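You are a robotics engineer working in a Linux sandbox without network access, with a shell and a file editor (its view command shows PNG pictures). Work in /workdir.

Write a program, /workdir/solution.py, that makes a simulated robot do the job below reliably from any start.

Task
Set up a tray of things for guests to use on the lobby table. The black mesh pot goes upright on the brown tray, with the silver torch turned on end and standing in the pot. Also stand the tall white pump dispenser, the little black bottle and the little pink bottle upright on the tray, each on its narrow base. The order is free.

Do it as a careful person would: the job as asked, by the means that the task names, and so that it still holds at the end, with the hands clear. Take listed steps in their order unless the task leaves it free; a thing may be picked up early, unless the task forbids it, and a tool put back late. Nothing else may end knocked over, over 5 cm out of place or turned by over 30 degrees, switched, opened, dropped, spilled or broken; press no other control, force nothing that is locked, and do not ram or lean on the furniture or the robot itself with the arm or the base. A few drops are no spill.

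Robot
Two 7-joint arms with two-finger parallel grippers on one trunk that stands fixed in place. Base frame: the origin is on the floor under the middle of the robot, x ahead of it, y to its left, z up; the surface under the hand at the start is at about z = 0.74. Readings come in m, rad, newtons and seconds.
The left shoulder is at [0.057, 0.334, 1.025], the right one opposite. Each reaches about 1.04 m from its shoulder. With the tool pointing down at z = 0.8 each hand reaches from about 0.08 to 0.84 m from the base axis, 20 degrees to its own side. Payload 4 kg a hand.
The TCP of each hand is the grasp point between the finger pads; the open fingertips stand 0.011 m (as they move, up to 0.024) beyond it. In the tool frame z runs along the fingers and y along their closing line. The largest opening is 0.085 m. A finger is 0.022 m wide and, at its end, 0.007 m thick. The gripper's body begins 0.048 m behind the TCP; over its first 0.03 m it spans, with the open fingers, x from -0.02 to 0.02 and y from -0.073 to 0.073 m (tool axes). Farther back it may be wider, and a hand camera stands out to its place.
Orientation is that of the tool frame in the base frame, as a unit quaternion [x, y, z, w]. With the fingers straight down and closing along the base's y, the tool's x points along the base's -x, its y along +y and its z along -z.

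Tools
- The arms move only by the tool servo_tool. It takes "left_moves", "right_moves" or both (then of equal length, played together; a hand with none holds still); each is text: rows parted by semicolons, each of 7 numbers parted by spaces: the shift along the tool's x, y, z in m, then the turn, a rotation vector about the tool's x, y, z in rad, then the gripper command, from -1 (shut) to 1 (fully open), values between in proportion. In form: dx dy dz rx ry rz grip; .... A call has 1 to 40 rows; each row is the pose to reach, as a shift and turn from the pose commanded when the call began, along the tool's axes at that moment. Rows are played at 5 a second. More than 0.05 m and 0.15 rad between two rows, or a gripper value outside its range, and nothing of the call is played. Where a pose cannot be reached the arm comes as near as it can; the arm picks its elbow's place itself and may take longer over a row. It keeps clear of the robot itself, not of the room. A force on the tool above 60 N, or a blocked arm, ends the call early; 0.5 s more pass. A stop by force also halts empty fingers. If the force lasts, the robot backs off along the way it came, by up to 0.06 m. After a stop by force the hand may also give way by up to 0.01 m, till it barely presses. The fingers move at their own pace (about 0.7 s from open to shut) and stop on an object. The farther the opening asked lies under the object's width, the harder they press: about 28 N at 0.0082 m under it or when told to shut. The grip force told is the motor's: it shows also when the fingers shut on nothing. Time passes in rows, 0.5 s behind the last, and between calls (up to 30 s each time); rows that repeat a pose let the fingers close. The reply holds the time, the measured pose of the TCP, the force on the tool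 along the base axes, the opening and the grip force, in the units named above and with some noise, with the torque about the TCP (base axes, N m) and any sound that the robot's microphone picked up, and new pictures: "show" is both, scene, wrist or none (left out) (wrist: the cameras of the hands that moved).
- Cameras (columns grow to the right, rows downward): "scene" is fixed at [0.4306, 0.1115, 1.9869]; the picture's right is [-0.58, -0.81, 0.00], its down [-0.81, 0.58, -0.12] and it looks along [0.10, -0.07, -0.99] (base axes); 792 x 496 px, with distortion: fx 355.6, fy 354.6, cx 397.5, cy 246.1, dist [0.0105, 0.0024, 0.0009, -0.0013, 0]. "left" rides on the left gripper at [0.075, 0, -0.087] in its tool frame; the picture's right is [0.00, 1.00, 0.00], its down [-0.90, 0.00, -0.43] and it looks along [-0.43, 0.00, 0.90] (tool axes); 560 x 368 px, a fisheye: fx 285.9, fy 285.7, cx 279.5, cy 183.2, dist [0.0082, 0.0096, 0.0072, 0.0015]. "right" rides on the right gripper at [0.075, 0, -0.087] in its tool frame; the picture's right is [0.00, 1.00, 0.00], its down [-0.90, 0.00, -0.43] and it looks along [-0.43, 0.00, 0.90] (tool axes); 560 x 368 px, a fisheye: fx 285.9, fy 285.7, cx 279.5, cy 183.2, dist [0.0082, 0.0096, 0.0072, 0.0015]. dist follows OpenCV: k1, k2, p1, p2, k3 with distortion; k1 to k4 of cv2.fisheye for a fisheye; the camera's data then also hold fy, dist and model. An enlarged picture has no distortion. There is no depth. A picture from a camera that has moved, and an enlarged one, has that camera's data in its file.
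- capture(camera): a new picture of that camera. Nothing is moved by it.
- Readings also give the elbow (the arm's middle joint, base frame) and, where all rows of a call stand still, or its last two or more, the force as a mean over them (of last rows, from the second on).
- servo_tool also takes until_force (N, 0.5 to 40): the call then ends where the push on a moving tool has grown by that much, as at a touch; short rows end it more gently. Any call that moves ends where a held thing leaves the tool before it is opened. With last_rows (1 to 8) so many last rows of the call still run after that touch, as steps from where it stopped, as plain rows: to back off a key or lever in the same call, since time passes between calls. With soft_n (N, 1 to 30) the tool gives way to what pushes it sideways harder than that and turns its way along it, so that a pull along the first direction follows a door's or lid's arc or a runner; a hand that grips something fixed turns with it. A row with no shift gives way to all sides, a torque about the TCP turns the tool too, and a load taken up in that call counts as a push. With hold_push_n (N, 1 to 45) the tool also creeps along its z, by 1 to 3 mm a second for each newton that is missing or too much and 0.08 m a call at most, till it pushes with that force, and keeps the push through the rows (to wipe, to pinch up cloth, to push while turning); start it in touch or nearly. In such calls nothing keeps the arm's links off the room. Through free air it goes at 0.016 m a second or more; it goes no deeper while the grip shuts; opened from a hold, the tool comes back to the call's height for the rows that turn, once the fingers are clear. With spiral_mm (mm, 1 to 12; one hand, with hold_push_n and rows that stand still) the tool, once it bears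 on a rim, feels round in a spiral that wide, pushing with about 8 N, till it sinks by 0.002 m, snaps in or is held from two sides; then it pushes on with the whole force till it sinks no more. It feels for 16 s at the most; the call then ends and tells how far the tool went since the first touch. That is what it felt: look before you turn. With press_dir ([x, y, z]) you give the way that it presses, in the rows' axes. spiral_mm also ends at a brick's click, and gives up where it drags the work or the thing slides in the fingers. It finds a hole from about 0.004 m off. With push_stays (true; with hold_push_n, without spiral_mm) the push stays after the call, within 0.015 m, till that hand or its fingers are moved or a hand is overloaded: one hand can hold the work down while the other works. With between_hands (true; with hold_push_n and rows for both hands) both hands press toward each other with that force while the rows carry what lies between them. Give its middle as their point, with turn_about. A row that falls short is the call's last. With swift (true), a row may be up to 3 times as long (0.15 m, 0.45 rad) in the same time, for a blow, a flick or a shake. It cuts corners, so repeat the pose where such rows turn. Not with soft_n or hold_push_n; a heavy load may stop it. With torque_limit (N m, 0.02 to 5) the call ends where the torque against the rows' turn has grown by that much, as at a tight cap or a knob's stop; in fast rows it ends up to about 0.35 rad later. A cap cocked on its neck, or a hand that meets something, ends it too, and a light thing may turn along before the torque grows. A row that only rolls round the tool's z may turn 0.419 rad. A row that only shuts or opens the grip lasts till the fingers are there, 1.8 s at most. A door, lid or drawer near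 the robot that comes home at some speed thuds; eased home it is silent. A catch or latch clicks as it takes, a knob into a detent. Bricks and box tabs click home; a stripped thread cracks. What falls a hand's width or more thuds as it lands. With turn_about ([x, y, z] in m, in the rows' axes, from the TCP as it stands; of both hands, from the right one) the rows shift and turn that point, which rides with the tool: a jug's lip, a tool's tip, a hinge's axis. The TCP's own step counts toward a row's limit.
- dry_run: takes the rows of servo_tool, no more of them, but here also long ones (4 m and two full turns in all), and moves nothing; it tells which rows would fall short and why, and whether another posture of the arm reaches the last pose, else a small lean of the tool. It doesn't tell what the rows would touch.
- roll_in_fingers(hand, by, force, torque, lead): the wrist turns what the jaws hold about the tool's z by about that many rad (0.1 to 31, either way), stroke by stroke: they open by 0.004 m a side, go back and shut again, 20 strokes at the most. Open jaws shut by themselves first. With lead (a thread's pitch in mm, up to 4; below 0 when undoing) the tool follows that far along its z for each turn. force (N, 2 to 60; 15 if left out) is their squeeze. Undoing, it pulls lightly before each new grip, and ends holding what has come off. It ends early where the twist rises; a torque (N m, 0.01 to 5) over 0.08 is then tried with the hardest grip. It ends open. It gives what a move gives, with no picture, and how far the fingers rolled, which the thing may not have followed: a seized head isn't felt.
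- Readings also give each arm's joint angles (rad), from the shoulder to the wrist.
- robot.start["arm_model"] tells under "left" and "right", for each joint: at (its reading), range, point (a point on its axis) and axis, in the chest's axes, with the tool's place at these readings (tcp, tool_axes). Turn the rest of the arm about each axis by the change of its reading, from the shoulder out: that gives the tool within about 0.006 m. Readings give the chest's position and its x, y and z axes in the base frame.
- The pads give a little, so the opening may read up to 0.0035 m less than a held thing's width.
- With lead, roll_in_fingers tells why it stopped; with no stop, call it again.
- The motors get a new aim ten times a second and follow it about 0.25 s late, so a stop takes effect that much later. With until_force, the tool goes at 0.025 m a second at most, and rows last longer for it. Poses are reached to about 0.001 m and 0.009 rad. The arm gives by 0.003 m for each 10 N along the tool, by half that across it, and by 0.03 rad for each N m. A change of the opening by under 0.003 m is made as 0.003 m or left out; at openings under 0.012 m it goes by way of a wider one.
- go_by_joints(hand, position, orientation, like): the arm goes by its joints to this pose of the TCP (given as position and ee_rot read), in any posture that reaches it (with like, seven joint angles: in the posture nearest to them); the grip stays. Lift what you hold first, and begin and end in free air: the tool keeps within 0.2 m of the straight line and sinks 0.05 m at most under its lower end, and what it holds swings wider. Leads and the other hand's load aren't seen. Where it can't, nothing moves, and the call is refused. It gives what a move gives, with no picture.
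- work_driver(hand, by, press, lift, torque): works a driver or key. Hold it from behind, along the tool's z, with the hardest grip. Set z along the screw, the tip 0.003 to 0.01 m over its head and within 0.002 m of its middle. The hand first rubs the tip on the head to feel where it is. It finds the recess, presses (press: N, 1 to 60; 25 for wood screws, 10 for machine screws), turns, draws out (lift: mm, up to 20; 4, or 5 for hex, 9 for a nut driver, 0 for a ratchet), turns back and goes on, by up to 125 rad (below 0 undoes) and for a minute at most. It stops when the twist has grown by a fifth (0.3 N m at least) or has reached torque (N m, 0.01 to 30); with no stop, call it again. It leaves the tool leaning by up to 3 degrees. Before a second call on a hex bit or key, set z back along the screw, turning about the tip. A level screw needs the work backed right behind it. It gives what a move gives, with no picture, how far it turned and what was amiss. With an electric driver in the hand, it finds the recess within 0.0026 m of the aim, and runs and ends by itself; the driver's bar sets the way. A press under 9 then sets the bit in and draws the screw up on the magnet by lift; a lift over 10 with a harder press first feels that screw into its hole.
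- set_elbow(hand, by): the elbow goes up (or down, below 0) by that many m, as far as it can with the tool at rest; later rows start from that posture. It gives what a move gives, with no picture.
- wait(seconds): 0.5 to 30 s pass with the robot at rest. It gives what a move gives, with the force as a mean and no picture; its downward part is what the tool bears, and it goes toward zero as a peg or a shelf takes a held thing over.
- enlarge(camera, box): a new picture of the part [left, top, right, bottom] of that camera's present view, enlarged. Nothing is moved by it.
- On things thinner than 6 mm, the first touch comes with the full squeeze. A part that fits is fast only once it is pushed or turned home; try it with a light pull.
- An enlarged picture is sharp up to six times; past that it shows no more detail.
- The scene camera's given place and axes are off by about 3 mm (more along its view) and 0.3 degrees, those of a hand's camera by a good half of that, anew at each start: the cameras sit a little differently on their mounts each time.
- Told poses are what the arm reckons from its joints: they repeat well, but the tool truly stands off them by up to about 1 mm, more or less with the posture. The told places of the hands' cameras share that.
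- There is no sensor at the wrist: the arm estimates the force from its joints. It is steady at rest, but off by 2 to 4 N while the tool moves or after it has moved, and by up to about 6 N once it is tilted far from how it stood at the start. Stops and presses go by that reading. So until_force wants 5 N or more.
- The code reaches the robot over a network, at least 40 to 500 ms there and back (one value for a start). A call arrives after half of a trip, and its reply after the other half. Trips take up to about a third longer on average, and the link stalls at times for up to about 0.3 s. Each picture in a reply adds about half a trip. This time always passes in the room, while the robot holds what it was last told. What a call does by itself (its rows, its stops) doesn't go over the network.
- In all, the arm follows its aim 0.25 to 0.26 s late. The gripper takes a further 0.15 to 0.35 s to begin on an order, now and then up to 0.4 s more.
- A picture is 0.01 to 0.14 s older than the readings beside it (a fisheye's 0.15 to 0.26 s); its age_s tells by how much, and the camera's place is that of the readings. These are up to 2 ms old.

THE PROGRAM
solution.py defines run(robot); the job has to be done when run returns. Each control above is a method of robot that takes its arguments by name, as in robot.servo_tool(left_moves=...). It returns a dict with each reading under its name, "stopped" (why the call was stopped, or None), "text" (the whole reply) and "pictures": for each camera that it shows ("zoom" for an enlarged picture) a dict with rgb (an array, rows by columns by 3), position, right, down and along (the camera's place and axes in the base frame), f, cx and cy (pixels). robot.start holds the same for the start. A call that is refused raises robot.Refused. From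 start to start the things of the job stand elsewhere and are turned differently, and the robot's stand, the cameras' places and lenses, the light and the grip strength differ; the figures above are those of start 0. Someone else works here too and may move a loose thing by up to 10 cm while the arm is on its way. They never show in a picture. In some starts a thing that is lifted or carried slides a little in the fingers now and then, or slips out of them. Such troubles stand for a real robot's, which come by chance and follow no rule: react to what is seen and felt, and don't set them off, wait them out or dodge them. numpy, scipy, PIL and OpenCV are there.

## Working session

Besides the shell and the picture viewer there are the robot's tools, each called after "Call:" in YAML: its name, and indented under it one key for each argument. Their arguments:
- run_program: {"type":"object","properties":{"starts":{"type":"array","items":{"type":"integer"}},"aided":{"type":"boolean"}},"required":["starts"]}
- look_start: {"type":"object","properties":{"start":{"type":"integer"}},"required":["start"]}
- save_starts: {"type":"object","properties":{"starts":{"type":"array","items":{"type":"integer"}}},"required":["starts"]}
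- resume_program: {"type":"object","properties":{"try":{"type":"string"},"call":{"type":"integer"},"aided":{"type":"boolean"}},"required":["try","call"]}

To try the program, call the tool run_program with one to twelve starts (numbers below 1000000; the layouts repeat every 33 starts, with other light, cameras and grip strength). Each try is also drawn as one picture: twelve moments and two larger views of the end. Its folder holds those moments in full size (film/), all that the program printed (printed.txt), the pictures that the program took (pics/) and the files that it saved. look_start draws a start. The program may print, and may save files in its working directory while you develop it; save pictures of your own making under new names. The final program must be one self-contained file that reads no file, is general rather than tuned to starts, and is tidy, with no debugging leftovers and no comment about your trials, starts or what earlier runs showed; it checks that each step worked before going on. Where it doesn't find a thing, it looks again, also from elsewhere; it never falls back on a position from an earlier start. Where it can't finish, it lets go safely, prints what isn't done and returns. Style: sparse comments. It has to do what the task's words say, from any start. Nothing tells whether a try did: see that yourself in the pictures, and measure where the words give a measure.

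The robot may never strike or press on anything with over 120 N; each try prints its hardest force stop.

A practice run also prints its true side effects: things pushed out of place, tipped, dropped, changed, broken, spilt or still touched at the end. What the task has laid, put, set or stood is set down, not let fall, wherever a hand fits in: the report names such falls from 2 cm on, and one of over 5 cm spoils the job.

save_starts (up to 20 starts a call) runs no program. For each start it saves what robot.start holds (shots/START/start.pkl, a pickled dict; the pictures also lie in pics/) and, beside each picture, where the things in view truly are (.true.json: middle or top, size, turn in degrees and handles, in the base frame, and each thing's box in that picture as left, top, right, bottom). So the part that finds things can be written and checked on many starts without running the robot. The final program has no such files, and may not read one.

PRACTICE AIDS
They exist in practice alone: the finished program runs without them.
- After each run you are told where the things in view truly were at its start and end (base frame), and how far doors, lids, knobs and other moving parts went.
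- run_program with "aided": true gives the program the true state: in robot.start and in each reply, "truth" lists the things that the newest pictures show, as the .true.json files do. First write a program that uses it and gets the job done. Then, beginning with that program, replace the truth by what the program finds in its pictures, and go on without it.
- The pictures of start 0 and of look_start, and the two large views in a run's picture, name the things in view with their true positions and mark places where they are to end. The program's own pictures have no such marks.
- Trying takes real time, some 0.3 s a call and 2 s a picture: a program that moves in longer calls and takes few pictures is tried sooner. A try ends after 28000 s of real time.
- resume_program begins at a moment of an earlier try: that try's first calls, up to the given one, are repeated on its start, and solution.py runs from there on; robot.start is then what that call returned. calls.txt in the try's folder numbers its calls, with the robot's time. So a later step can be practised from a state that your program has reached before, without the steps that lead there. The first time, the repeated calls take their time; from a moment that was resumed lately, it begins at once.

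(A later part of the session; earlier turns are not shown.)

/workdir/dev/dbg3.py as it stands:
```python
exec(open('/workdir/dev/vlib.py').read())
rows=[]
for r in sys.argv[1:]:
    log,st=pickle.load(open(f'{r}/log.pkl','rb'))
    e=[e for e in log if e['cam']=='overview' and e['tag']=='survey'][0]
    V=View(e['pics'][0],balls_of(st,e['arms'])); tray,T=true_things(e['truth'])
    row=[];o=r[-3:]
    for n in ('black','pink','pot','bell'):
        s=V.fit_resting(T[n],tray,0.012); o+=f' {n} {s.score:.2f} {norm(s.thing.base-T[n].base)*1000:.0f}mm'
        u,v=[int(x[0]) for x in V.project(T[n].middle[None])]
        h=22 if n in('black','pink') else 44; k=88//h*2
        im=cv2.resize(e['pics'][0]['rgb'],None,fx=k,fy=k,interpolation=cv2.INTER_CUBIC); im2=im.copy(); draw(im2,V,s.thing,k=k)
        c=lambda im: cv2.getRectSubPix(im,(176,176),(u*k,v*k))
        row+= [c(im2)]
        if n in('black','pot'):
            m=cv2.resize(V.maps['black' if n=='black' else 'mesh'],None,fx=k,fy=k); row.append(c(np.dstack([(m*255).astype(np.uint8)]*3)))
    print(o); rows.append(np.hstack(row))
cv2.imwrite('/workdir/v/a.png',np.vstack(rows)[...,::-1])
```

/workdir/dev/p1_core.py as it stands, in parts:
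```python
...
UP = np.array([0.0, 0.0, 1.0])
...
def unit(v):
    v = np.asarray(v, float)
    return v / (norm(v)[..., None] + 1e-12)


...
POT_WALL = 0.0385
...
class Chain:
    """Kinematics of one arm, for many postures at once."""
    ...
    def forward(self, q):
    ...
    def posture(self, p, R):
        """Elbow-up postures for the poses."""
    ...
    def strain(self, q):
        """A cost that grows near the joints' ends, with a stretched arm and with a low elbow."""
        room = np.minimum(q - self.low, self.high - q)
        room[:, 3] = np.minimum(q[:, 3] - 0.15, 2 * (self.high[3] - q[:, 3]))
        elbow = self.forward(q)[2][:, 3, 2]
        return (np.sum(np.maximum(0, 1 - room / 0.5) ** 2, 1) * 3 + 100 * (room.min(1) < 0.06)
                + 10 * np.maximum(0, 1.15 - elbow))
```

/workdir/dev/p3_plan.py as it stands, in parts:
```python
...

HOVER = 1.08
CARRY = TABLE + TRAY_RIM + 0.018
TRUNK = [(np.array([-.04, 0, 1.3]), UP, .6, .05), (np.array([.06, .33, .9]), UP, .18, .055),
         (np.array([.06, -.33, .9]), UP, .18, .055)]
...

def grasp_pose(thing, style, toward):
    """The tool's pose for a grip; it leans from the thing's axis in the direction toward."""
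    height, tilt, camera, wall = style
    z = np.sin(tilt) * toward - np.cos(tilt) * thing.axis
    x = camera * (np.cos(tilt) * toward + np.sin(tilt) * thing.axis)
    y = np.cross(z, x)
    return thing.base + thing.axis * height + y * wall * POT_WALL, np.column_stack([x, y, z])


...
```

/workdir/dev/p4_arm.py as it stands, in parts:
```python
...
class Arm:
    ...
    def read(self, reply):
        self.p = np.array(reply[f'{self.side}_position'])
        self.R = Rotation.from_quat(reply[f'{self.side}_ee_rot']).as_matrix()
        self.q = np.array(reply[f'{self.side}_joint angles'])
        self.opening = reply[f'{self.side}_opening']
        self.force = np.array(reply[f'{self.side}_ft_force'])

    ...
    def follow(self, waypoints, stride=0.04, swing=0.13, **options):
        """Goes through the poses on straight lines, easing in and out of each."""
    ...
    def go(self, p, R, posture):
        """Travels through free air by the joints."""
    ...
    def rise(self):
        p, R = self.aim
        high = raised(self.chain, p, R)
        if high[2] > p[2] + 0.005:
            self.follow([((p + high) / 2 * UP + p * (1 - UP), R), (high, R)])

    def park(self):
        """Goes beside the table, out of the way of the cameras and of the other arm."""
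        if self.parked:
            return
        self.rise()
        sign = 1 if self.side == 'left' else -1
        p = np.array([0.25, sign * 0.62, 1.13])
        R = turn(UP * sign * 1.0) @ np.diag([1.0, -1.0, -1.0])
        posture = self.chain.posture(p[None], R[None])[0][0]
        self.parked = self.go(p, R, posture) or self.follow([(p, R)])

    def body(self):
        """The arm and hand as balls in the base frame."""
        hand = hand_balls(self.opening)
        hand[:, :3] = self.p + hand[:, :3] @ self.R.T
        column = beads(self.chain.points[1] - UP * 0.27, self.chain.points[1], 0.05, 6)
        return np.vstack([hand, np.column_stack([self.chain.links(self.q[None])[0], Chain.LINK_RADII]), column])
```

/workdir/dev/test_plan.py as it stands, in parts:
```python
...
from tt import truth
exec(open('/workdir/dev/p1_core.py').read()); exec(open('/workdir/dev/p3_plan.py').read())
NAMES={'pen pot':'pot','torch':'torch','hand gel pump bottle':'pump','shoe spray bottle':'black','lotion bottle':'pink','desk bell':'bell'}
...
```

View /workdir/v/a.png

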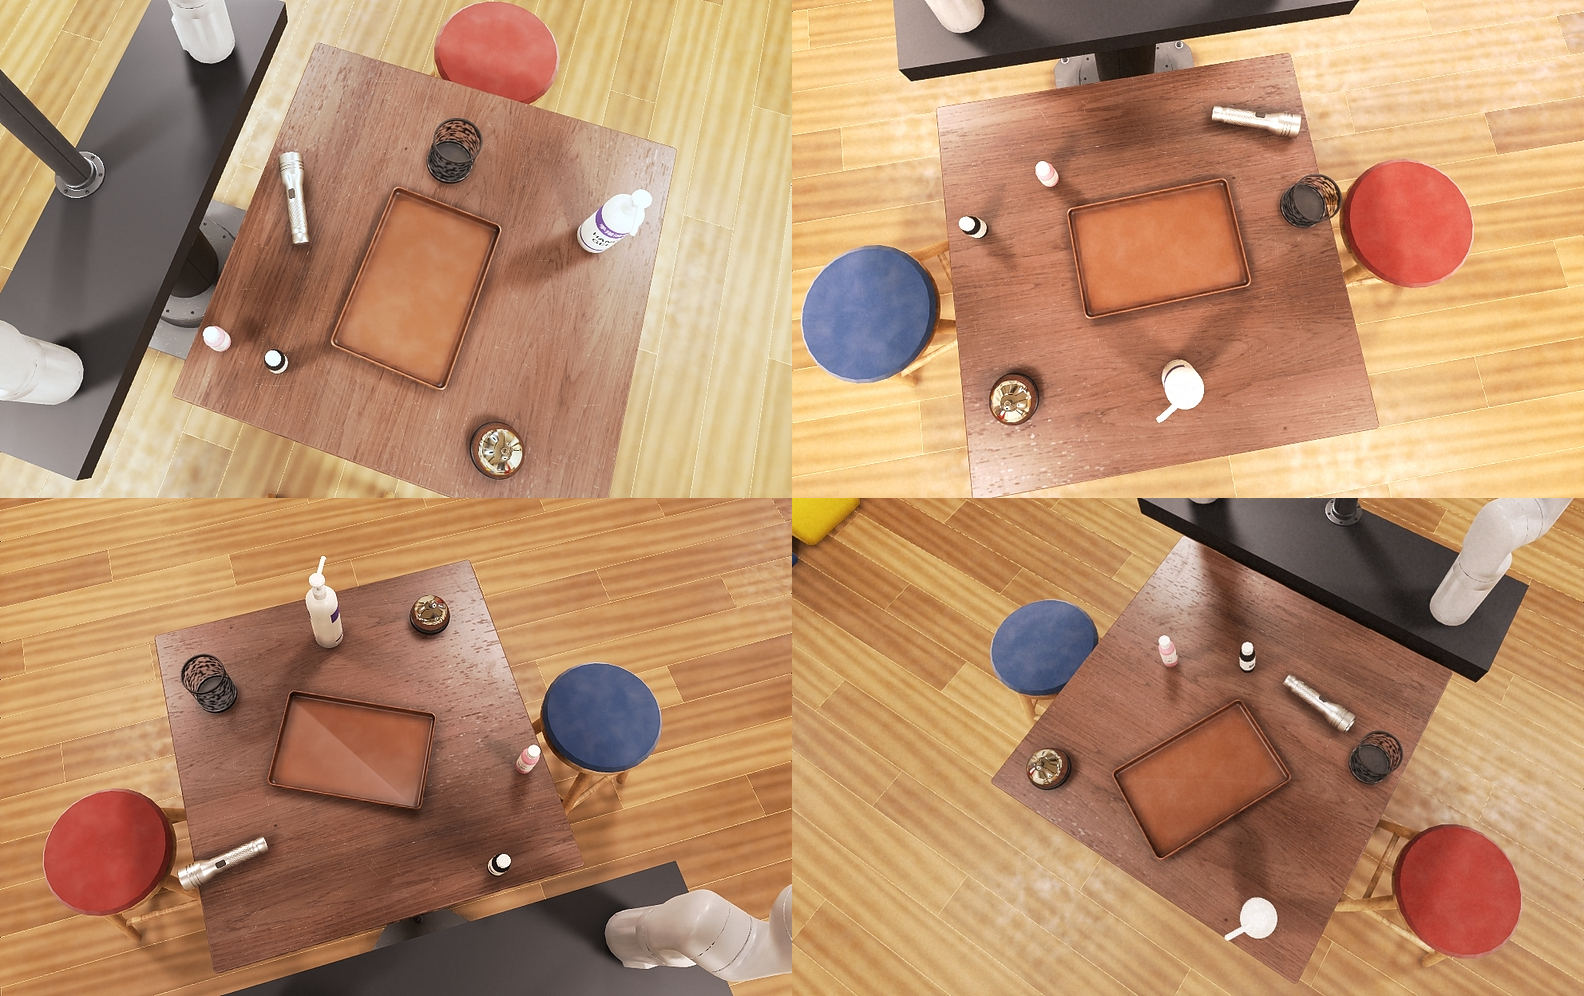

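```bash
cd /workdir && sed -i "s/('black','pink','pot','bell')/('black','pink','pot')/" dev/dbg3.py && python3 dev/dbg3.py runs/008_start10{0,1,3,4,5,6}
```

```text
100 black 0.74 5mm pink 0.75 5mm pot 0.58 7mm
101 black 0.77 3mm pink 0.78 2mm pot 0.57 3mm
103 black 0.76 11mm pink 0.74 11mm pot 0.68 13mm
104 black 0.80 4mm pink 0.82 6mm pot 0.54 1mm
105 black 0.80 12mm pink 0.64 14mm pot 0.72 11mm
106 black 0.75 7mm pink 0.80 5mm pot 0.41 8mm
```

View /workdir/v/a.png

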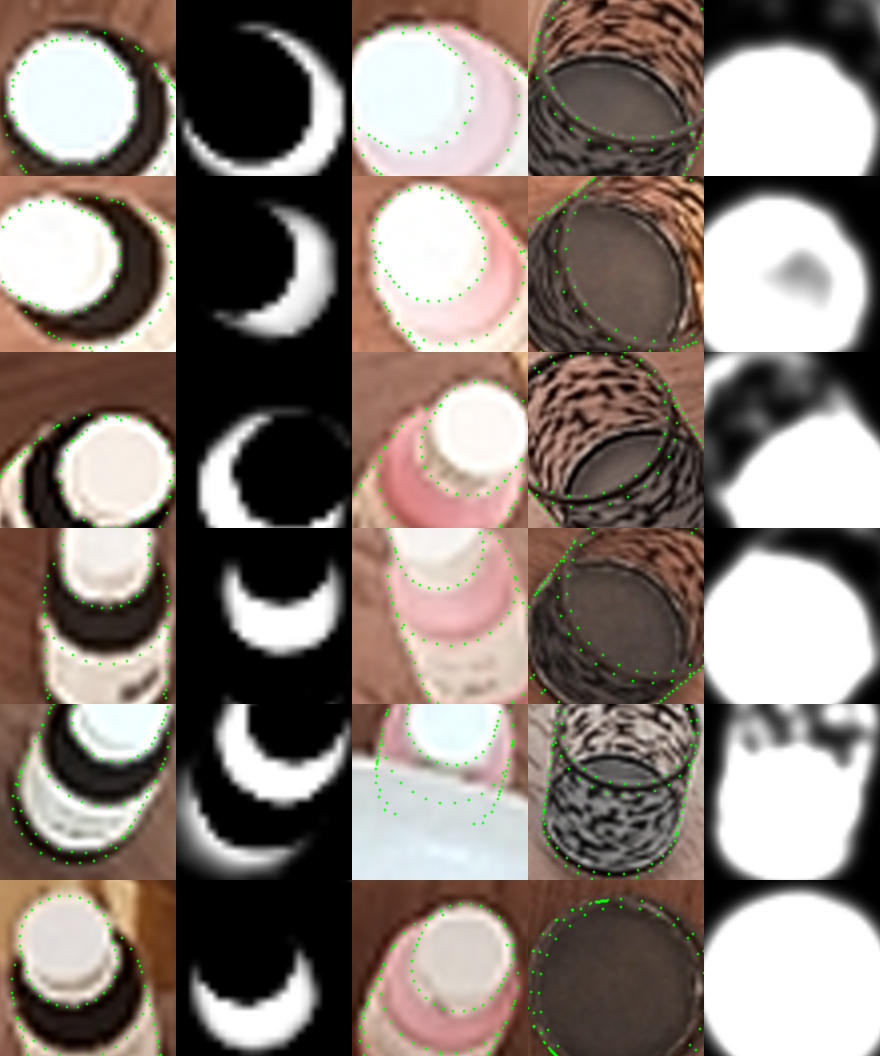

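```bash
cd /workdir && cat > dev/lo.py <<'EOF'
exec(open('/workdir/dev/vlib.py').read())
st=pickle.load(open('/workdir/shots/0/start.pkl','rb'))
for side,sg in (('left',1),('right',-1)):
    c=Chain(st,side); print(c.low,c.high)
    for px,py,pz in ((.42,.49,1.14),(.36,.48,1.14),(.3,.46,1.14),(.45,.5,1.18),(.5,.5,1.14)):
      for tilt in (35,45):
        d=unit(np.array([.58-px,-sg*py,0])); t=np.radians(tilt)
        z=d*np.sin(t)-UP*np.cos(t); x=d*np.cos(t)+UP*np.sin(t); R=np.column_stack([x,np.cross(z,x),z]); p=np.array([px,sg*py,pz])
        q,e=c.posture(p[None],R[None]); print(side,px,py,pz,tilt,q[0],'%.4f %.2f'%(e[0],c.strain(q)[0]),c.forward(q)[2][0,3])
EOF
python3 dev/lo.py; python3 - <<'EOF'
import pickle,numpy as np
for i in range(0,40,3):
    st=pickle.load(open(f'/workdir/shots/{i}/start.pkl','rb')); print(i,np.round(st['pictures']['scene']['position'],2),st['chest position'],st['arm_model']['left']['point'][1])
EOF
```

```text
[-3.054 -2.199 -3.054  0.035 -3.054 -2.042 -3.054] [3.054 2.199 3.054 2.531 3.054 2.042 3.054]
left 0.42 0.49 1.14 35 [-0.987  0.341 -0.239  1.332 -0.475  1.738  1.988] 0.0000 0.46 [0.132 0.449 1.422]
left 0.42 0.49 1.14 45 [-1.094  0.411 -0.297  1.348 -0.575  1.776  2.042] 0.0000 0.66 [0.131 0.48  1.411]
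left 0.36 0.48 1.14 35 [-1.133  0.187 -0.23   1.534 -0.5    1.71   2.043] 0.0000 0.34 [0.088 0.402 1.439]
left 0.36 0.48 1.14 45 [-1.252  0.259 -0.285  1.56  -0.595  1.753  2.12 ] 0.0000 0.53 [0.088 0.432 1.432]
left 0.3 0.46 1.14 35 [-1.293  0.025 -0.206  1.713 -0.516  1.726  2.113] 0.0000 0.41 [0.057 0.34  1.446]
left 0.3 0.46 1.14 45 [-1.427  0.102 -0.257  1.747 -0.603  1.775  2.212] 0.0000 0.65 [0.06  0.372 1.444]
left 0.45 0.5 1.18 35 [-0.912  0.435 -0.23   1.063 -0.478  1.895  1.907] 0.0000 1.50 [0.164 0.473 1.407]
left 0.45 0.5 1.18 45 [-1.009  0.497 -0.289  1.084 -0.586  1.922  1.935] 0.0000 1.73 [0.161 0.501 1.396]
left 0.5 0.5 1.14 35 [-0.813  0.574 -0.237  0.967 -0.439  1.864  1.932] 0.0000 1.25 [0.212 0.499 1.379]
left 0.5 0.5 1.14 45 [-0.898  0.644 -0.297  0.964 -0.541  1.902  1.948] 0.0000 1.56 [0.212 0.53  1.363]
[-3.054 -2.199 -3.054  0.035 -3.054 -2.042 -3.054] [3.054 2.199 3.054 2.531 3.054 2.042 3.054]
right 0.42 0.49 1.14 35 [-0.987  0.341 -0.239  1.332 -0.475  1.738  1.987] 0.0000 0.46 [ 0.132 -0.449  1.422]
right 0.42 0.49 1.14 45 [-1.093  0.411 -0.297  1.349 -0.575  1.776  2.042] 0.0000 0.66 [ 0.131 -0.48   1.411]
right 0.36 0.48 1.14 35 [-1.132  0.187 -0.23   1.535 -0.5    1.71   2.043] 0.0000 0.34 [ 0.087 -0.402  1.439]
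right 0.36 0.48 1.14 45 [-1.252  0.259 -0.285  1.56  -0.596  1.752  2.12 ] 0.0000 0.53 [ 0.088 -0.432  1.432]
right 0.3 0.46 1.14 35 [-1.292  0.025 -0.206  1.713 -0.516  1.725  2.113] 0.0000 0.40 [ 0.057 -0.34   1.446]
right 0.3 0.46 1.14 45 [-1.426  0.102 -0.257  1.747 -0.603  1.774  2.211] 0.0000 0.65 [ 0.06  -0.372  1.444]
right 0.45 0.5 1.18 35 [-0.911  0.435 -0.23   1.064 -0.478  1.895  1.907] 0.0000 1.49 [ 0.163 -0.473  1.407]
right 0.45 0.5 1.18 45 [-1.008  0.497 -0.289  1.085 -0.586  1.921  1.934] 0.0000 1.73 [ 0.161 -0.501  1.396]
right 0.5 0.5 1.14 35 [-0.812  0.574 -0.237  0.967 -0.439  1.864  1.932] 0.0000 1.24 [ 0.212 -0.499  1.379]
right 0.5 0.5 1.14 45 [-0.897  0.644 -0.297  0.965 -0.541  1.902  1.947] 0.0000 1.55 [ 0.212 -0.53   1.363]
0 [0.43 0.11 1.99] [0.0, 0.0, 1.0249] [0.057, 0.3345, 0.0]
3 [0.76 0.35 2.09] [-0.0, -0.0001, 1.0249] [0.0587, 0.3352, 0.0]
6 [ 0.06 -0.16  1.75] [0.0, 0.0002, 1.0247] [0.06, 0.3354, 0.0]
9 [ 0.58 -0.18  1.81] [0.0002, -0.0002, 1.0247] [0.0625, 0.3348, 0.0]
12 [0.28 0.   1.86] [0.0, 0.0, 1.0247] [0.0627, 0.3347, 0.0]
15 [0.76 0.2  2.12] [0.0, 0.0001, 1.0247] [0.0578, 0.3349, 0.0]
18 [0.71 0.01 1.86] [0.0003, 0.0, 1.0248] [0.0566, 0.3342, 0.0]
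21 [0.42 0.14 1.8 ] [-0.0001, 0.0, 1.0249] [0.0587, 0.3352, 0.0]
24 [0.56 0.28 2.12] [0.0, -0.0, 1.025] [0.0636, 0.326, 0.0]
27 [0.77 0.28 1.74] [-0.0001, 0.0001, 1.0249] [0.0601, 0.3354, 0.0]
30 [ 0.78 -0.01  1.74] [0.0, -0.0, 1.0247] [0.0568, 0.3343, 0.0]
33 [ 0.48 -0.33  1.92] [0.0, -0.0, 1.0248] [0.0567, 0.3342, 0.0]
36 [0.78 0.18 1.76] [-0.0, 0.0, 1.0249] [0.0599, 0.3354, 0.0]
39 [0.61 0.06 1.76] [0.0002, 0.0, 1.0249] [0.0598, 0.3354, 0.0]
```

```bash
cd /workdir && python3 - <<'EOF'
s=open('dev/p4_arm.py').read()
old=s[s.index("    def park(self):"):s.index("    def body(self):")]
new='''    def park(self):
        """Goes beside the table, out of the other arm's way, with the camera overlooking the table."""
        if self.parked:
            return
        self.rise()
        p = LOOKOUT * [1, 1 if self.side == 'left' else -1, 1]
        R = leaning(unit([0.58 - p[0], -p[1], 0]), np.radians(38))
        posture = self.chain.posture(p[None], R[None])[0][0]
        self.parked = self.go(p, R, posture) or self.follow([(p, R)])

'''
s=s.replace(old,new); open('dev/p4_arm.py','w').write(s)
s=open('dev/p3_plan.py').read()
s=s.replace("HOVER = 1.08\n","HOVER = 1.08\nLOOKOUT = np.array([0.40, 0.49, 1.13])\n")
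s=s.replace('''def grasp_pose(thing, style, toward):
    """The tool's pose for a grip; it leans from the thing's axis in the direction toward."""
    height, tilt, camera, wall = style
    z = np.sin(tilt) * toward - np.cos(tilt) * thing.axis
    x = camera * (np.cos(tilt) * toward + np.sin(tilt) * thing.axis)
    y = np.cross(z, x)
    return thing.base + thing.axis * height + y * wall * POT_WALL, np.column_stack([x, y, z])
''','''def leaning(toward, tilt, up=UP, camera=1):
    """The tool pointing down, then tilted in the direction toward, with the camera on top (or below)."""
    z = np.sin(tilt) * toward - np.cos(tilt) * up
    x = camera * (np.cos(tilt) * toward + np.sin(tilt) * up)
    return np.column_stack([x, np.cross(z, x), z])


def grasp_pose(thing, style, toward):
    height, tilt, camera, wall = style
    R = leaning(toward, tilt, thing.axis, camera)
    return thing.base + thing.axis * height + R[:, 1] * wall * POT_WALL, R
''')
open('dev/p3_plan.py','w').write(s)
EOF
cat > dev/collect.py <<'EOF'


import pickle
def run(robot):
    arms=[Arm(robot,n) for n in ('left','right')]
    T={t['name']:t for t in robot.start['truth'] if 'size' in t}
    for a in arms: a.park()
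    p=robot.start['pictures']['scene']
    d=np.array([[x,y,z] for x in (.17,1.0) for y in (-.46,.46) for z in (.74,.85)])-p['position']
    u=np.stack([d@p['right'],d@p['down']],1)/(d@p['along'])[:,None]*p['f']+[p['cx'],p['cy']]
    lo,hi=np.clip(u.min(0),0,[792,496]),np.clip(u.max(0),0,[792,496])
    rs=[robot.enlarge(camera='scene',box=[int(x) for x in (*lo,*hi)]),robot.capture(camera='left'),robot.capture(camera='right')]
    for r in rs: T.update({t['name']:t for t in r['truth'] if 'size' in t})
    pics=[r['pictures'][k] for r,k in zip(rs,('zoom','left','right'))]
    pickle.dump((dict(pics=pics,truth=T,arms={a.side:(a.p,a.R,a.q,a.opening) for a in arms}),{k:v for k,v in robot.start.items() if k not in('truth','pictures')}),open('survey.pkl','wb'))
    print([a.parked for a in arms])
EOF
cat dev/p1_core.py dev/p3_plan.py dev/p4_arm.py dev/collect.py > solution.py
```

```text
(no output)
```

Call:
run_program:
  starts: [0,1,2,4,5,6,7,8,9,10,11,12]
  aided: true

```text
start 0: the program ran to its end; ended at 20 s after 7 calls; force stops 0; side effects: none; picture: runs/009_start0/film.png
truly, at the start (base frame, m): pen pot middle [0.79, 0.251, 0.789], turned 112.0 degrees; guest room tray middle [0.696, -0.031, 0.75], turned -172.0 degrees; torch middle [0.461, 0.205, 0.762], turned 107.0 degrees; hand gel pump bottle middle [0.921, -0.097, 0.825], turned 148.0 degrees; shoe spray bottle middle [0.67, -0.298, 0.787], turned -76.0 degrees; lotion bottle middle [0.332, -0.346, 0.787], turned 160.0 degrees
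truly, at the end (base frame, m): pen pot middle [0.79, 0.251, 0.789], turned 112.0 degrees; guest room tray middle [0.696, -0.031, 0.75], turned -172.0 degrees; torch middle [0.461, 0.205, 0.762], turned 107.0 degrees; dryer stand middle [5.012, 1.306, 0.631], turned -90.0 degrees; hand gel pump bottle middle [0.921, -0.097, 0.825], turned 148.0 degrees; shoe spray bottle middle [0.67, -0.298, 0.787], turned -76.0 degrees; lotion bottle middle [0.332, -0.346, 0.787], turned 160.0 degrees
[np.True_, np.True_]

start 1: the program ran to its end; ended at 8 s after 5 calls; force stops 0; side effects: none; picture: runs/009_start1/film.png
truly, at the start (base frame, m): pen pot middle [0.563, 0.237, 0.789], turned -111.0 degrees; guest room tray middle [0.574, 0.002, 0.75], turned 86.0 degrees; torch middle [0.328, 0.075, 0.762], turned 116.0 degrees; hand gel pump bottle middle [0.838, 0.182, 0.825], turned 0.0 degrees; shoe spray bottle middle [0.397, -0.196, 0.787], turned 43.0 degrees; lotion bottle middle [0.295, -0.193, 0.787], turned 178.0 degrees
truly, at the end (base frame, m): pen pot middle [0.563, 0.237, 0.789], turned -111.0 degrees; guest room tray middle [0.574, 0.002, 0.75], turned 86.0 degrees; torch middle [0.328, 0.075, 0.762], turned 116.0 degrees; dryer stand middle [5.012, 1.406, 0.631], turned -90.0 degrees; hand gel pump bottle middle [0.838, 0.182, 0.825], turned 0.0 degrees; shoe spray bottle middle [0.397, -0.196, 0.787], turned 43.0 degrees; lotion bottle middle [0.295, -0.193, 0.787], turned 178.0 degrees
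[np.True_, np.True_]

start 2: the program ran to its end; ended at 8 s after 5 calls; force stops 0; side effects: none; picture: runs/009_start2/film.png
truly, at the start (base frame, m): pen pot middle [0.554, 0.253, 0.789], turned -56.0 degrees; guest room tray middle [0.585, -0.024, 0.75], turned -88.0 degrees; torch middle [0.38, 0.197, 0.762], turned 70.0 degrees; hand gel pump bottle middle [0.811, -0.026, 0.825], turned 31.0 degrees; shoe spray bottle middle [0.5, -0.339, 0.787], turned -111.0 degrees; lotion bottle middle [0.426, -0.2, 0.787], turned 100.0 degrees; hand gel pump middle [0.816, -0.034, 0.934], slid to -0.0 (shut 0.0, open 0.014)
truly, at the end (base frame, m): pen pot middle [0.554, 0.253, 0.789], turned -56.0 degrees; guest room tray middle [0.585, -0.024, 0.75], turned -88.0 degrees; torch middle [0.38, 0.197, 0.762], turned 70.0 degrees; dryer stand middle [5.012, 1.306, 0.631], turned -90.0 degrees; hand gel pump bottle middle [0.811, -0.026, 0.825], turned 31.0 degrees; shoe spray bottle middle [0.5, -0.339, 0.787], turned -111.0 degrees; lotion bottle middle [0.426, -0.2, 0.787], turned 100.0 degrees
truly, parts that move: hand gel pump slides from 0 (shut) to 14 (open) mm: -0 at the start, -0 to -0 on the way, -0 at the end
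[np.True_, np.True_]

start 4: the program ran to its end; ended at 13 s after 7 calls; force stops 0; side effects: none; picture: runs/009_start4/film.png
truly, at the start (base frame, m): pen pot middle [0.728, 0.295, 0.789], turned -80.0 degrees; guest room tray middle [0.535, 0.058, 0.75], turned 64.0 degrees; torch middle [0.386, 0.338, 0.762], turned 99.0 degrees; hand gel pump bottle middle [0.795, 0.044, 0.825], turned 64.0 degrees; shoe spray bottle middle [0.242, -0.137, 0.787], turned 71.0 degrees; lotion bottle middle [0.414, -0.253, 0.787], turned -170.0 degrees; hand gel pump middle [0.803, 0.04, 0.934], slid to -0.0 (shut 0.0, open 0.014)
truly, at the end (base frame, m): pen pot middle [0.728, 0.295, 0.789], turned -80.0 degrees; guest room tray middle [0.535, 0.058, 0.75], turned 64.0 degrees; torch middle [0.386, 0.338, 0.762], turned 99.0 degrees; dryer stand middle [4.962, 1.406, 0.631], turned -90.0 degrees; hand gel pump bottle middle [0.795, 0.044, 0.825], turned 64.0 degrees; shoe spray bottle middle [0.242, -0.137, 0.787], turned 71.0 degrees; lotion bottle middle [0.414, -0.253, 0.787], turned -170.0 degrees
truly, parts that move: hand gel pump slides from 0 (shut) to 14 (open) mm: -0 at the start, -0 to -0 on the way, -0 at the end
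[np.True_, np.True_]

start 5: the program ran to its end; ended at 20 s after 6 calls; force stops 0; side effects: none; picture: runs/009_start5/film.png
truly, at the start (base frame, m): pen pot middle [0.479, 0.333, 0.789], turned 80.0 degrees; guest room tray middle [0.674, 0.059, 0.75], turned -27.0 degrees; torch middle [0.42, 0.182, 0.762], turned 80.0 degrees; hand gel pump bottle middle [0.836, 0.282, 0.825], turned 58.0 degrees; shoe spray bottle middle [0.42, 0.012, 0.787], turned 33.0 degrees; lotion bottle middle [0.493, -0.138, 0.787], turned 104.0 degrees; hand gel pump middle [0.844, 0.277, 0.934], slid to -0.0 (shut 0.0, open 0.014)
truly, at the end (base frame, m): pen pot middle [0.479, 0.333, 0.789], turned 80.0 degrees; guest room tray middle [0.674, 0.059, 0.75], turned -27.0 degrees; torch middle [0.42, 0.182, 0.762], turned 80.0 degrees; dryer stand middle [4.962, 1.406, 0.631], turned -90.0 degrees; hand gel pump bottle middle [0.836, 0.282, 0.825], turned 58.0 degrees; shoe spray bottle middle [0.42, 0.012, 0.787], turned 33.0 degrees; lotion bottle middle [0.493, -0.138, 0.787], turned 104.0 degrees
truly, parts that move: hand gel pump slides from 0 (shut) to 14 (open) mm: -0 at the start, -0 to -0 on the way, -0 at the end
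[np.True_, np.True_]

start 6: the program ran to its end; ended at 8 s after 5 calls; force stops 0; side effects: none; picture: runs/009_start6/film.png
truly, at the start (base frame, m): pen pot middle [0.66, 0.154, 0.789], turned -173.0 degrees; guest room tray middle [0.469, 0.038, 0.75], turned 86.0 degrees; torch middle [0.277, 0.071, 0.762], turned 89.0 degrees; hand gel pump bottle middle [0.627, -0.124, 0.825], turned -2.0 degrees; shoe spray bottle middle [0.426, -0.219, 0.787], turned -28.0 degrees; lotion bottle middle [0.216, -0.243, 0.787], turned -50.0 degrees; hand gel pump middle [0.627, -0.133, 0.934], slid to -0.0 (shut 0.0, open 0.014)
truly, at the end (base frame, m): pen pot middle [0.66, 0.154, 0.789], turned -173.0 degrees; guest room tray middle [0.469, 0.038, 0.75], turned 86.0 degrees; torch middle [0.277, 0.071, 0.762], turned 89.0 degrees; dryer stand middle [4.962, 1.406, 0.631], turned -90.0 degrees; hand gel pump bottle middle [0.627, -0.124, 0.825], turned -2.0 degrees; shoe spray bottle middle [0.426, -0.219, 0.787], turned -28.0 degrees; lotion bottle middle [0.216, -0.243, 0.787], turned -50.0 degrees
truly, parts that move: hand gel pump slides from 0 (shut) to 14 (open) mm: -0 at the start, -0 to -0 on the way, -0 at the end
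[np.True_, np.True_]

start 7: the program ran to its end; ended at 7 s after 5 calls; force stops 0; side effects: none; picture: runs/009_start7/film.png
truly, at the start (base frame, m): pen pot middle [0.287, 0.192, 0.789], turned 76.0 degrees; guest room tray middle [0.466, 0.05, 0.75], turned -90.0 degrees; torch middle [0.246, -0.009, 0.762], turned 89.0 degrees; hand gel pump bottle middle [0.763, 0.154, 0.825], turned 129.0 degrees; shoe spray bottle middle [0.57, -0.276, 0.787], turned -164.0 degrees; lotion bottle middle [0.269, -0.152, 0.787], turned 105.0 degrees; hand gel pump middle [0.77, 0.16, 0.934], slid to -0.0 (shut 0.0, open 0.014); desk bell middle [0.696, -0.21, 0.771], turned -90.0 degrees
truly, at the end (base frame, m): pen pot middle [0.287, 0.192, 0.789], turned 76.0 degrees; guest room tray middle [0.466, 0.05, 0.75], turned -90.0 degrees; torch middle [0.246, -0.009, 0.762], turned 89.0 degrees; dryer stand middle [4.962, 1.406, 0.631], turned -90.0 degrees; hand gel pump bottle middle [0.763, 0.154, 0.825], turned 129.0 degrees; shoe spray bottle middle [0.57, -0.276, 0.787], turned -164.0 degrees; lotion bottle middle [0.269, -0.152, 0.787], turned 105.0 degrees
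truly, parts that move: hand gel pump slides from 0 (shut) to 14 (open) mm: -0 at the start, -0 to -0 on the way, -0 at the end
[np.True_, np.True_]

start 8: the program ran to its end; ended at 15 s after 6 calls; force stops 0; side effects: none; picture: runs/009_start8/film.png
truly, at the start (base frame, m): pen pot middle [0.314, 0.294, 0.789], turned 128.0 degrees; guest room tray middle [0.525, 0.041, 0.75], turned -87.0 degrees; torch middle [0.304, 0.138, 0.762], turned 105.0 degrees; hand gel pump bottle middle [0.689, 0.053, 0.825], turned -171.0 degrees; shoe spray bottle middle [0.322, -0.296, 0.787], turned 36.0 degrees; lotion bottle middle [0.339, 0.008, 0.787], turned 39.0 degrees; hand gel pump middle [0.688, 0.062, 0.934], slid to -0.0 (shut 0.0, open 0.014)
truly, at the end (base frame, m): pen pot middle [0.314, 0.294, 0.789], turned 128.0 degrees; guest room tray middle [0.525, 0.041, 0.75], turned -87.0 degrees; torch middle [0.304, 0.138, 0.762], turned 105.0 degrees; dryer stand middle [4.962, 1.356, 0.631], turned -90.0 degrees; hand gel pump bottle middle [0.689, 0.053, 0.825], turned -171.0 degrees; shoe spray bottle middle [0.322, -0.296, 0.787], turned 36.0 degrees; lotion bottle middle [0.339, 0.008, 0.787], turned 39.0 degrees
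truly, parts that move: hand gel pump slides from 0 (shut) to 14 (open) mm: -0 at the start, -0 to -0 on the way, -0 at the end
[np.True_, np.True_]

start 9: the program ran to its end; ended at 23 s after 6 calls; force stops 0; side effects: none; picture: runs/009_start9/film.png
truly, at the start (base frame, m): pen pot middle [0.669, 0.332, 0.789], turned -147.0 degrees; guest room tray middle [0.488, 0.162, 0.75], turned -94.0 degrees; torch middle [0.254, 0.229, 0.762], turned 50.0 degrees; hand gel pump bottle middle [0.837, -0.058, 0.825], turned 106.0 degrees; shoe spray bottle middle [0.494, -0.047, 0.787], turned 94.0 degrees; lotion bottle middle [0.316, -0.031, 0.787], turned -11.0 degrees
truly, at the end (base frame, m): pen pot middle [0.669, 0.332, 0.789], turned -147.0 degrees; guest room tray middle [0.488, 0.162, 0.75], turned -94.0 degrees; torch middle [0.254, 0.229, 0.762], turned 50.0 degrees; dryer stand middle [4.962, 1.406, 0.631], turned -90.0 degrees; hand gel pump bottle middle [0.837, -0.058, 0.825], turned 106.0 degrees; shoe spray bottle middle [0.494, -0.047, 0.787], turned 94.0 degrees; lotion bottle middle [0.316, -0.031, 0.787], turned -11.0 degrees
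[np.True_, np.True_]

start 10: the program ran to its end; ended at 12 s after 7 calls; force stops 0; side effects: none; picture: runs/009_start10/film.png
truly, at the start (base frame, m): pen pot middle [0.687, 0.277, 0.789], turned -22.0 degrees; guest room tray middle [0.6, 0.034, 0.75], turned -90.0 degrees; torch middle [0.367, 0.153, 0.762], turned -32.0 degrees; hand gel pump bottle middle [0.778, 0.131, 0.825], turned 52.0 degrees; shoe spray bottle middle [0.469, -0.126, 0.787], turned -92.0 degrees; lotion bottle middle [0.399, 0.059, 0.787], turned -6.0 degrees; hand gel pump middle [0.785, 0.125, 0.934], slid to -0.0 (shut 0.0, open 0.014)
truly, at the end (base frame, m): pen pot middle [0.687, 0.277, 0.789], turned -22.0 degrees; guest room tray middle [0.6, 0.034, 0.75], turned -90.0 degrees; torch middle [0.367, 0.153, 0.762], turned -32.0 degrees; dryer stand middle [5.012, 1.356, 0.631], turned -90.0 degrees; hand gel pump bottle middle [0.778, 0.131, 0.825], turned 52.0 degrees; shoe spray bottle middle [0.469, -0.126, 0.787], turned -92.0 degrees; lotion bottle middle [0.399, 0.059, 0.787], turned -6.0 degrees
truly, parts that move: hand gel pump slides from 0 (shut) to 14 (open) mm: -0 at the start, -0 to -0 on the way, -0 at the end
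[np.True_, np.True_]

start 11: the program ran to its end; ended at 8 s after 5 calls; force stops 0; side effects: none; picture: runs/009_start11/film.png
truly, at the start (base frame, m): pen pot middle [0.444, 0.221, 0.789], turned -55.0 degrees; guest room tray middle [0.403, -0.105, 0.75], turned 177.0 degrees; torch middle [0.264, 0.119, 0.762], turned -108.0 degrees; hand gel pump bottle middle [0.678, -0.131, 0.825], turned 48.0 degrees; shoe spray bottle middle [0.541, -0.266, 0.787], turned 74.0 degrees; lotion bottle middle [0.281, -0.258, 0.787], turned -44.0 degrees; hand gel pump middle [0.685, -0.137, 0.934], slid to -0.0 (shut 0.0, open 0.014)
truly, at the end (base frame, m): pen pot middle [0.444, 0.221, 0.789], turned -55.0 degrees; guest room tray middle [0.403, -0.105, 0.75], turned 177.0 degrees; torch middle [0.264, 0.119, 0.762], turned -108.0 degrees; dryer stand middle [4.962, 1.306, 0.631], turned -90.0 degrees; hand gel pump bottle middle [0.678, -0.131, 0.825], turned 48.0 degrees; shoe spray bottle middle [0.541, -0.266, 0.787], turned 74.0 degrees; lotion bottle middle [0.281, -0.258, 0.787], turned -44.0 degrees
truly, parts that move: hand gel pump slides from 0 (shut) to 14 (open) mm: -0 at the start, -0 to -0 on the way, -0 at the end
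[np.True_, np.True_]

start 12: the program ran to its end; ended at 10 s after 5 calls; force stops 0; side effects: none; picture: runs/009_start12/film.png
truly, at the start (base frame, m): pen pot middle [0.271, 0.293, 0.789], turned 20.0 degrees; guest room tray middle [0.471, 0.029, 0.75], turned 102.0 degrees; torch middle [0.286, -0.012, 0.762], turned -92.0 degrees; hand gel pump bottle middle [0.727, -0.129, 0.825], turned 176.0 degrees; shoe spray bottle middle [0.406, -0.279, 0.787], turned -2.0 degrees; lotion bottle middle [0.289, -0.197, 0.787], turned -121.0 degrees; hand gel pump middle [0.728, -0.12, 0.934], slid to -0.0 (shut 0.0, open 0.014); desk bell middle [0.687, -0.26, 0.771], turned -90.0 degrees
truly, at the end (base frame, m): pen pot middle [0.271, 0.293, 0.789], turned 20.0 degrees; guest room tray middle [0.471, 0.029, 0.75], turned 102.0 degrees; torch middle [0.286, -0.012, 0.762], turned -92.0 degrees; dryer stand middle [4.962, 1.356, 0.631], turned -90.0 degrees; hand gel pump bottle middle [0.727, -0.129, 0.825], turned 176.0 degrees; shoe spray bottle middle [0.406, -0.279, 0.787], turned -2.0 degrees; lotion bottle middle [0.289, -0.197, 0.787], turned -121.0 degrees
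truly, parts that move: hand gel pump slides from 0 (shut) to 14 (open) mm: -0 at the start, -0 to -0 on the way, -0 at the end
[np.True_, np.True_]
```

```bash
cd /workdir && for i in 0 4 5 10; do cut -c1-150 runs/009_start$i/calls.txt; done; cat > dev/dbg4.py <<'EOF'
exec(open('/workdir/dev/vlib.py').read())
rows=[]
for r in sys.argv[1:]:
    e,st=pickle.load(open(f'{r}/survey.pkl','rb'))
    rows.append(np.hstack([cv2.resize(p['rgb'],(560,368),interpolation=cv2.INTER_AREA) for p in e['pics']]))
cv2.imwrite('/workdir/v/a.png',np.vstack(rows)[...,::-1])
EOF
python3 dev/dbg4.py runs/009_start{0,6,9}
```

```text
1 1.2 s servo_tool
2 14.7 s go_by_joints
3 15.9 s servo_tool
4 19.9 s go_by_joints
5 20.0 s enlarge
6 20.1 s capture
7 20.3 s capture
1 1.3 s servo_tool
2 5.3 s go_by_joints
3 6.8 s servo_tool
4 11.3 s go_by_joints
5 11.7 s enlarge
6 12.3 s capture
7 12.9 s capture
1 1.2 s servo_tool
2 15.5 s go_by_joints
3 19.6 s go_by_joints
4 19.8 s enlarge
5 20.1 s capture
6 20.4 s capture
1 1.3 s servo_tool
2 4.9 s go_by_joints
3 6.4 s servo_tool
4 10.1 s go_by_joints
5 10.5 s enlarge
6 11.1 s capture
7 11.6 s capture
```

View /workdir/v/a.png

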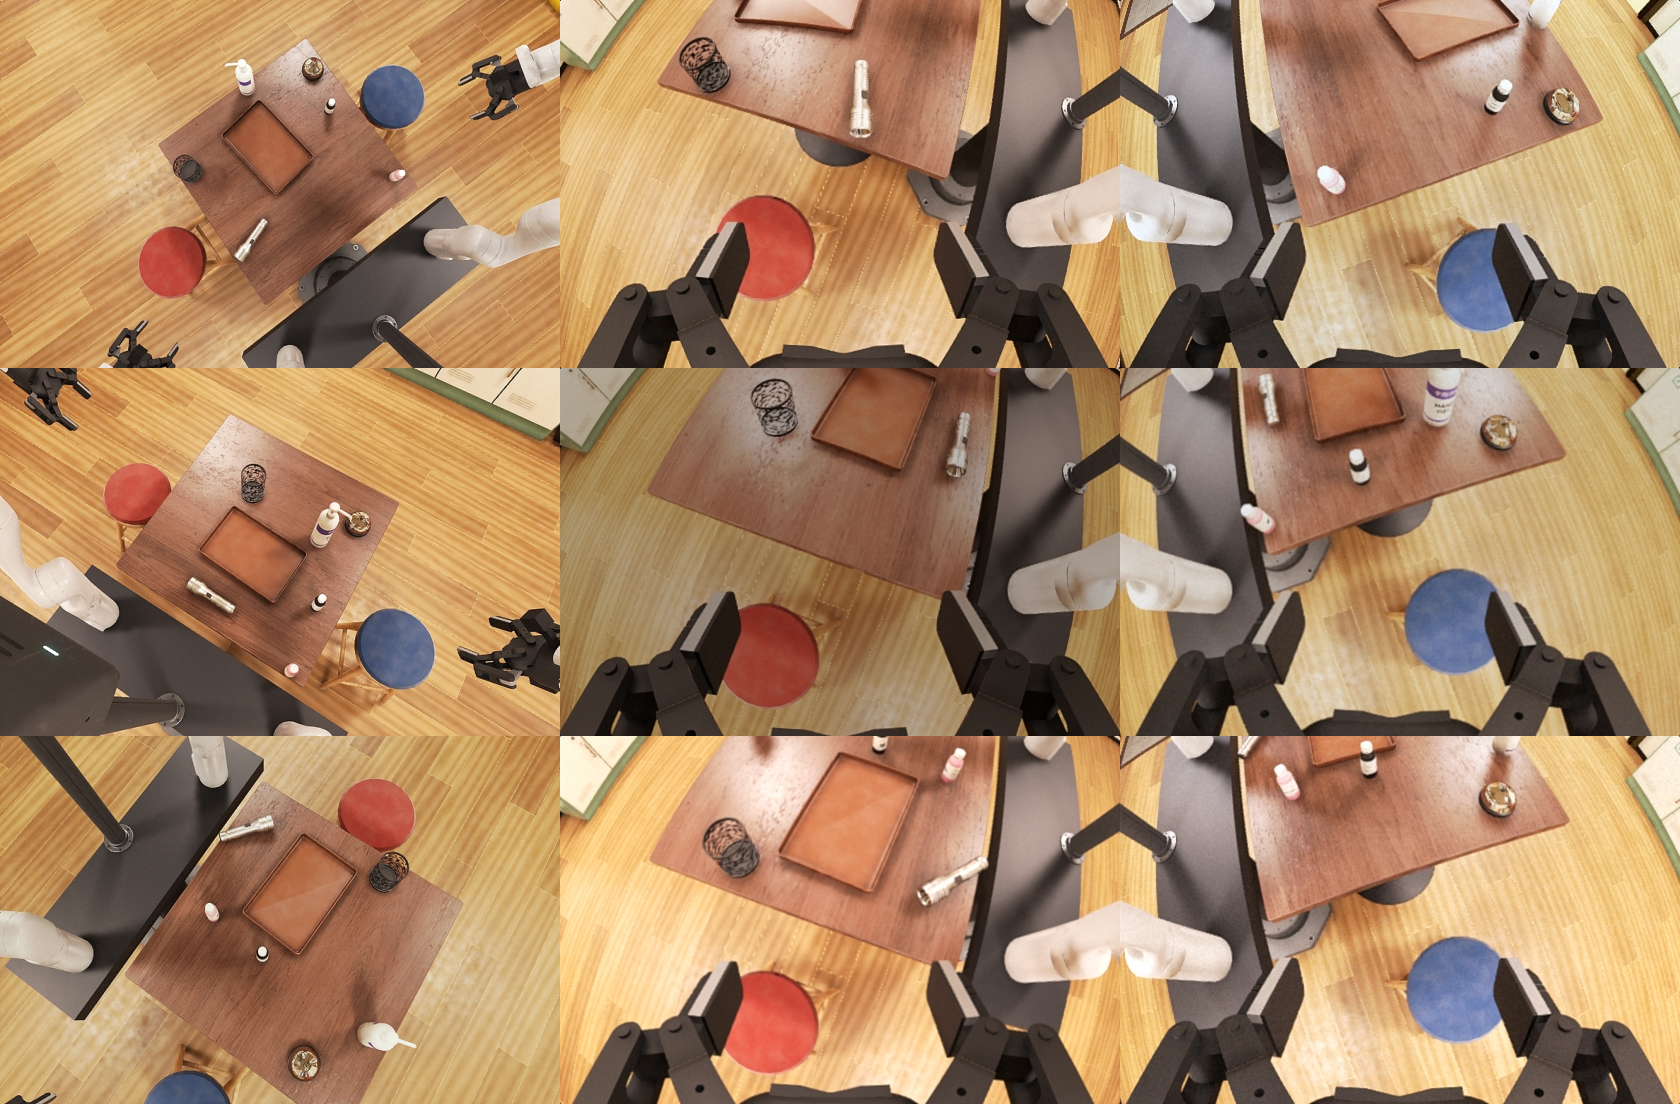

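```bash
cd /workdir && sed -i 's/for px,py,pz in .*/for px,py,pz in ((.4,.49,1.12),(.36,.48,1.12),(.36,.44,1.12),(.32,.46,1.12),(.36,.48,1.08)):/; s/for tilt in (35,45)/for tilt in (55,62)/; s/(('"'left'"',1),('"'right'"',-1))/(("left",1),)/' dev/lo.py && python3 dev/lo.py
```

```text
[-3.054 -2.199 -3.054  0.035 -3.054 -2.042 -3.054] [3.054 2.199 3.054 2.531 3.054 2.042 3.054]
left 0.4 0.49 1.12 55 [-1.239  0.461 -0.354  1.484 -0.649  1.755  2.154] 0.0000 0.54 [0.115 0.507 1.403]
left 0.4 0.49 1.12 62 [-1.289  0.525 -0.392  1.501 -0.697  1.777  2.185] 0.0000 0.66 [0.113 0.532 1.39 ]
left 0.36 0.48 1.12 55 [-1.35   0.361 -0.344  1.634 -0.66   1.739  2.218] 0.0000 0.47 [0.087 0.474 1.419]
left 0.36 0.48 1.12 62 [-1.403  0.428 -0.381  1.655 -0.704  1.761  2.256] 0.0000 0.57 [0.083 0.501 1.409]
left 0.36 0.44 1.12 55 [-1.352  0.267 -0.36   1.765 -0.707  1.678  2.215] 0.0000 0.22 [0.078 0.438 1.431]
left 0.36 0.44 1.12 62 [-1.412  0.336 -0.399  1.793 -0.751  1.696  2.269] 0.0000 0.28 [0.076 0.466 1.423]
left 0.32 0.46 1.12 55 [-1.471  0.243 -0.329  1.792 -0.669  1.738  2.288] 0.0000 0.46 [0.064 0.429 1.434]
left 0.32 0.46 1.12 62 [-1.527  0.315 -0.365  1.817 -0.708  1.758  2.335] 0.0000 0.56 [0.06  0.458 1.426]
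left 0.36 0.48 1.08 55 [-1.358  0.407 -0.358  1.71  -0.634  1.639  2.283] 0.0000 0.11 [0.089 0.492 1.412]
left 0.36 0.48 1.08 62 [-1.407  0.482 -0.39   1.721 -0.674  1.666  2.324] 0.0000 0.18 [0.086 0.521 1.399]
```

```bash
cd /workdir && sed -i 's/LOOKOUT = np.array(\[0.40, 0.49, 1.13\])/LOOKOUT = np.array([0.38, 0.47, 1.12])/' dev/p3_plan.py && sed -i 's/np.radians(38))/np.radians(56))/' dev/p4_arm.py && sed -i 's/    print(\[a.parked for a in arms\])//; s/for z in (.74,.85)/for z in (.74,)/' dev/collect.py && cat dev/p1_core.py dev/p3_plan.py dev/p4_arm.py dev/collect.py > solution.py
```

```text
(no output)
```

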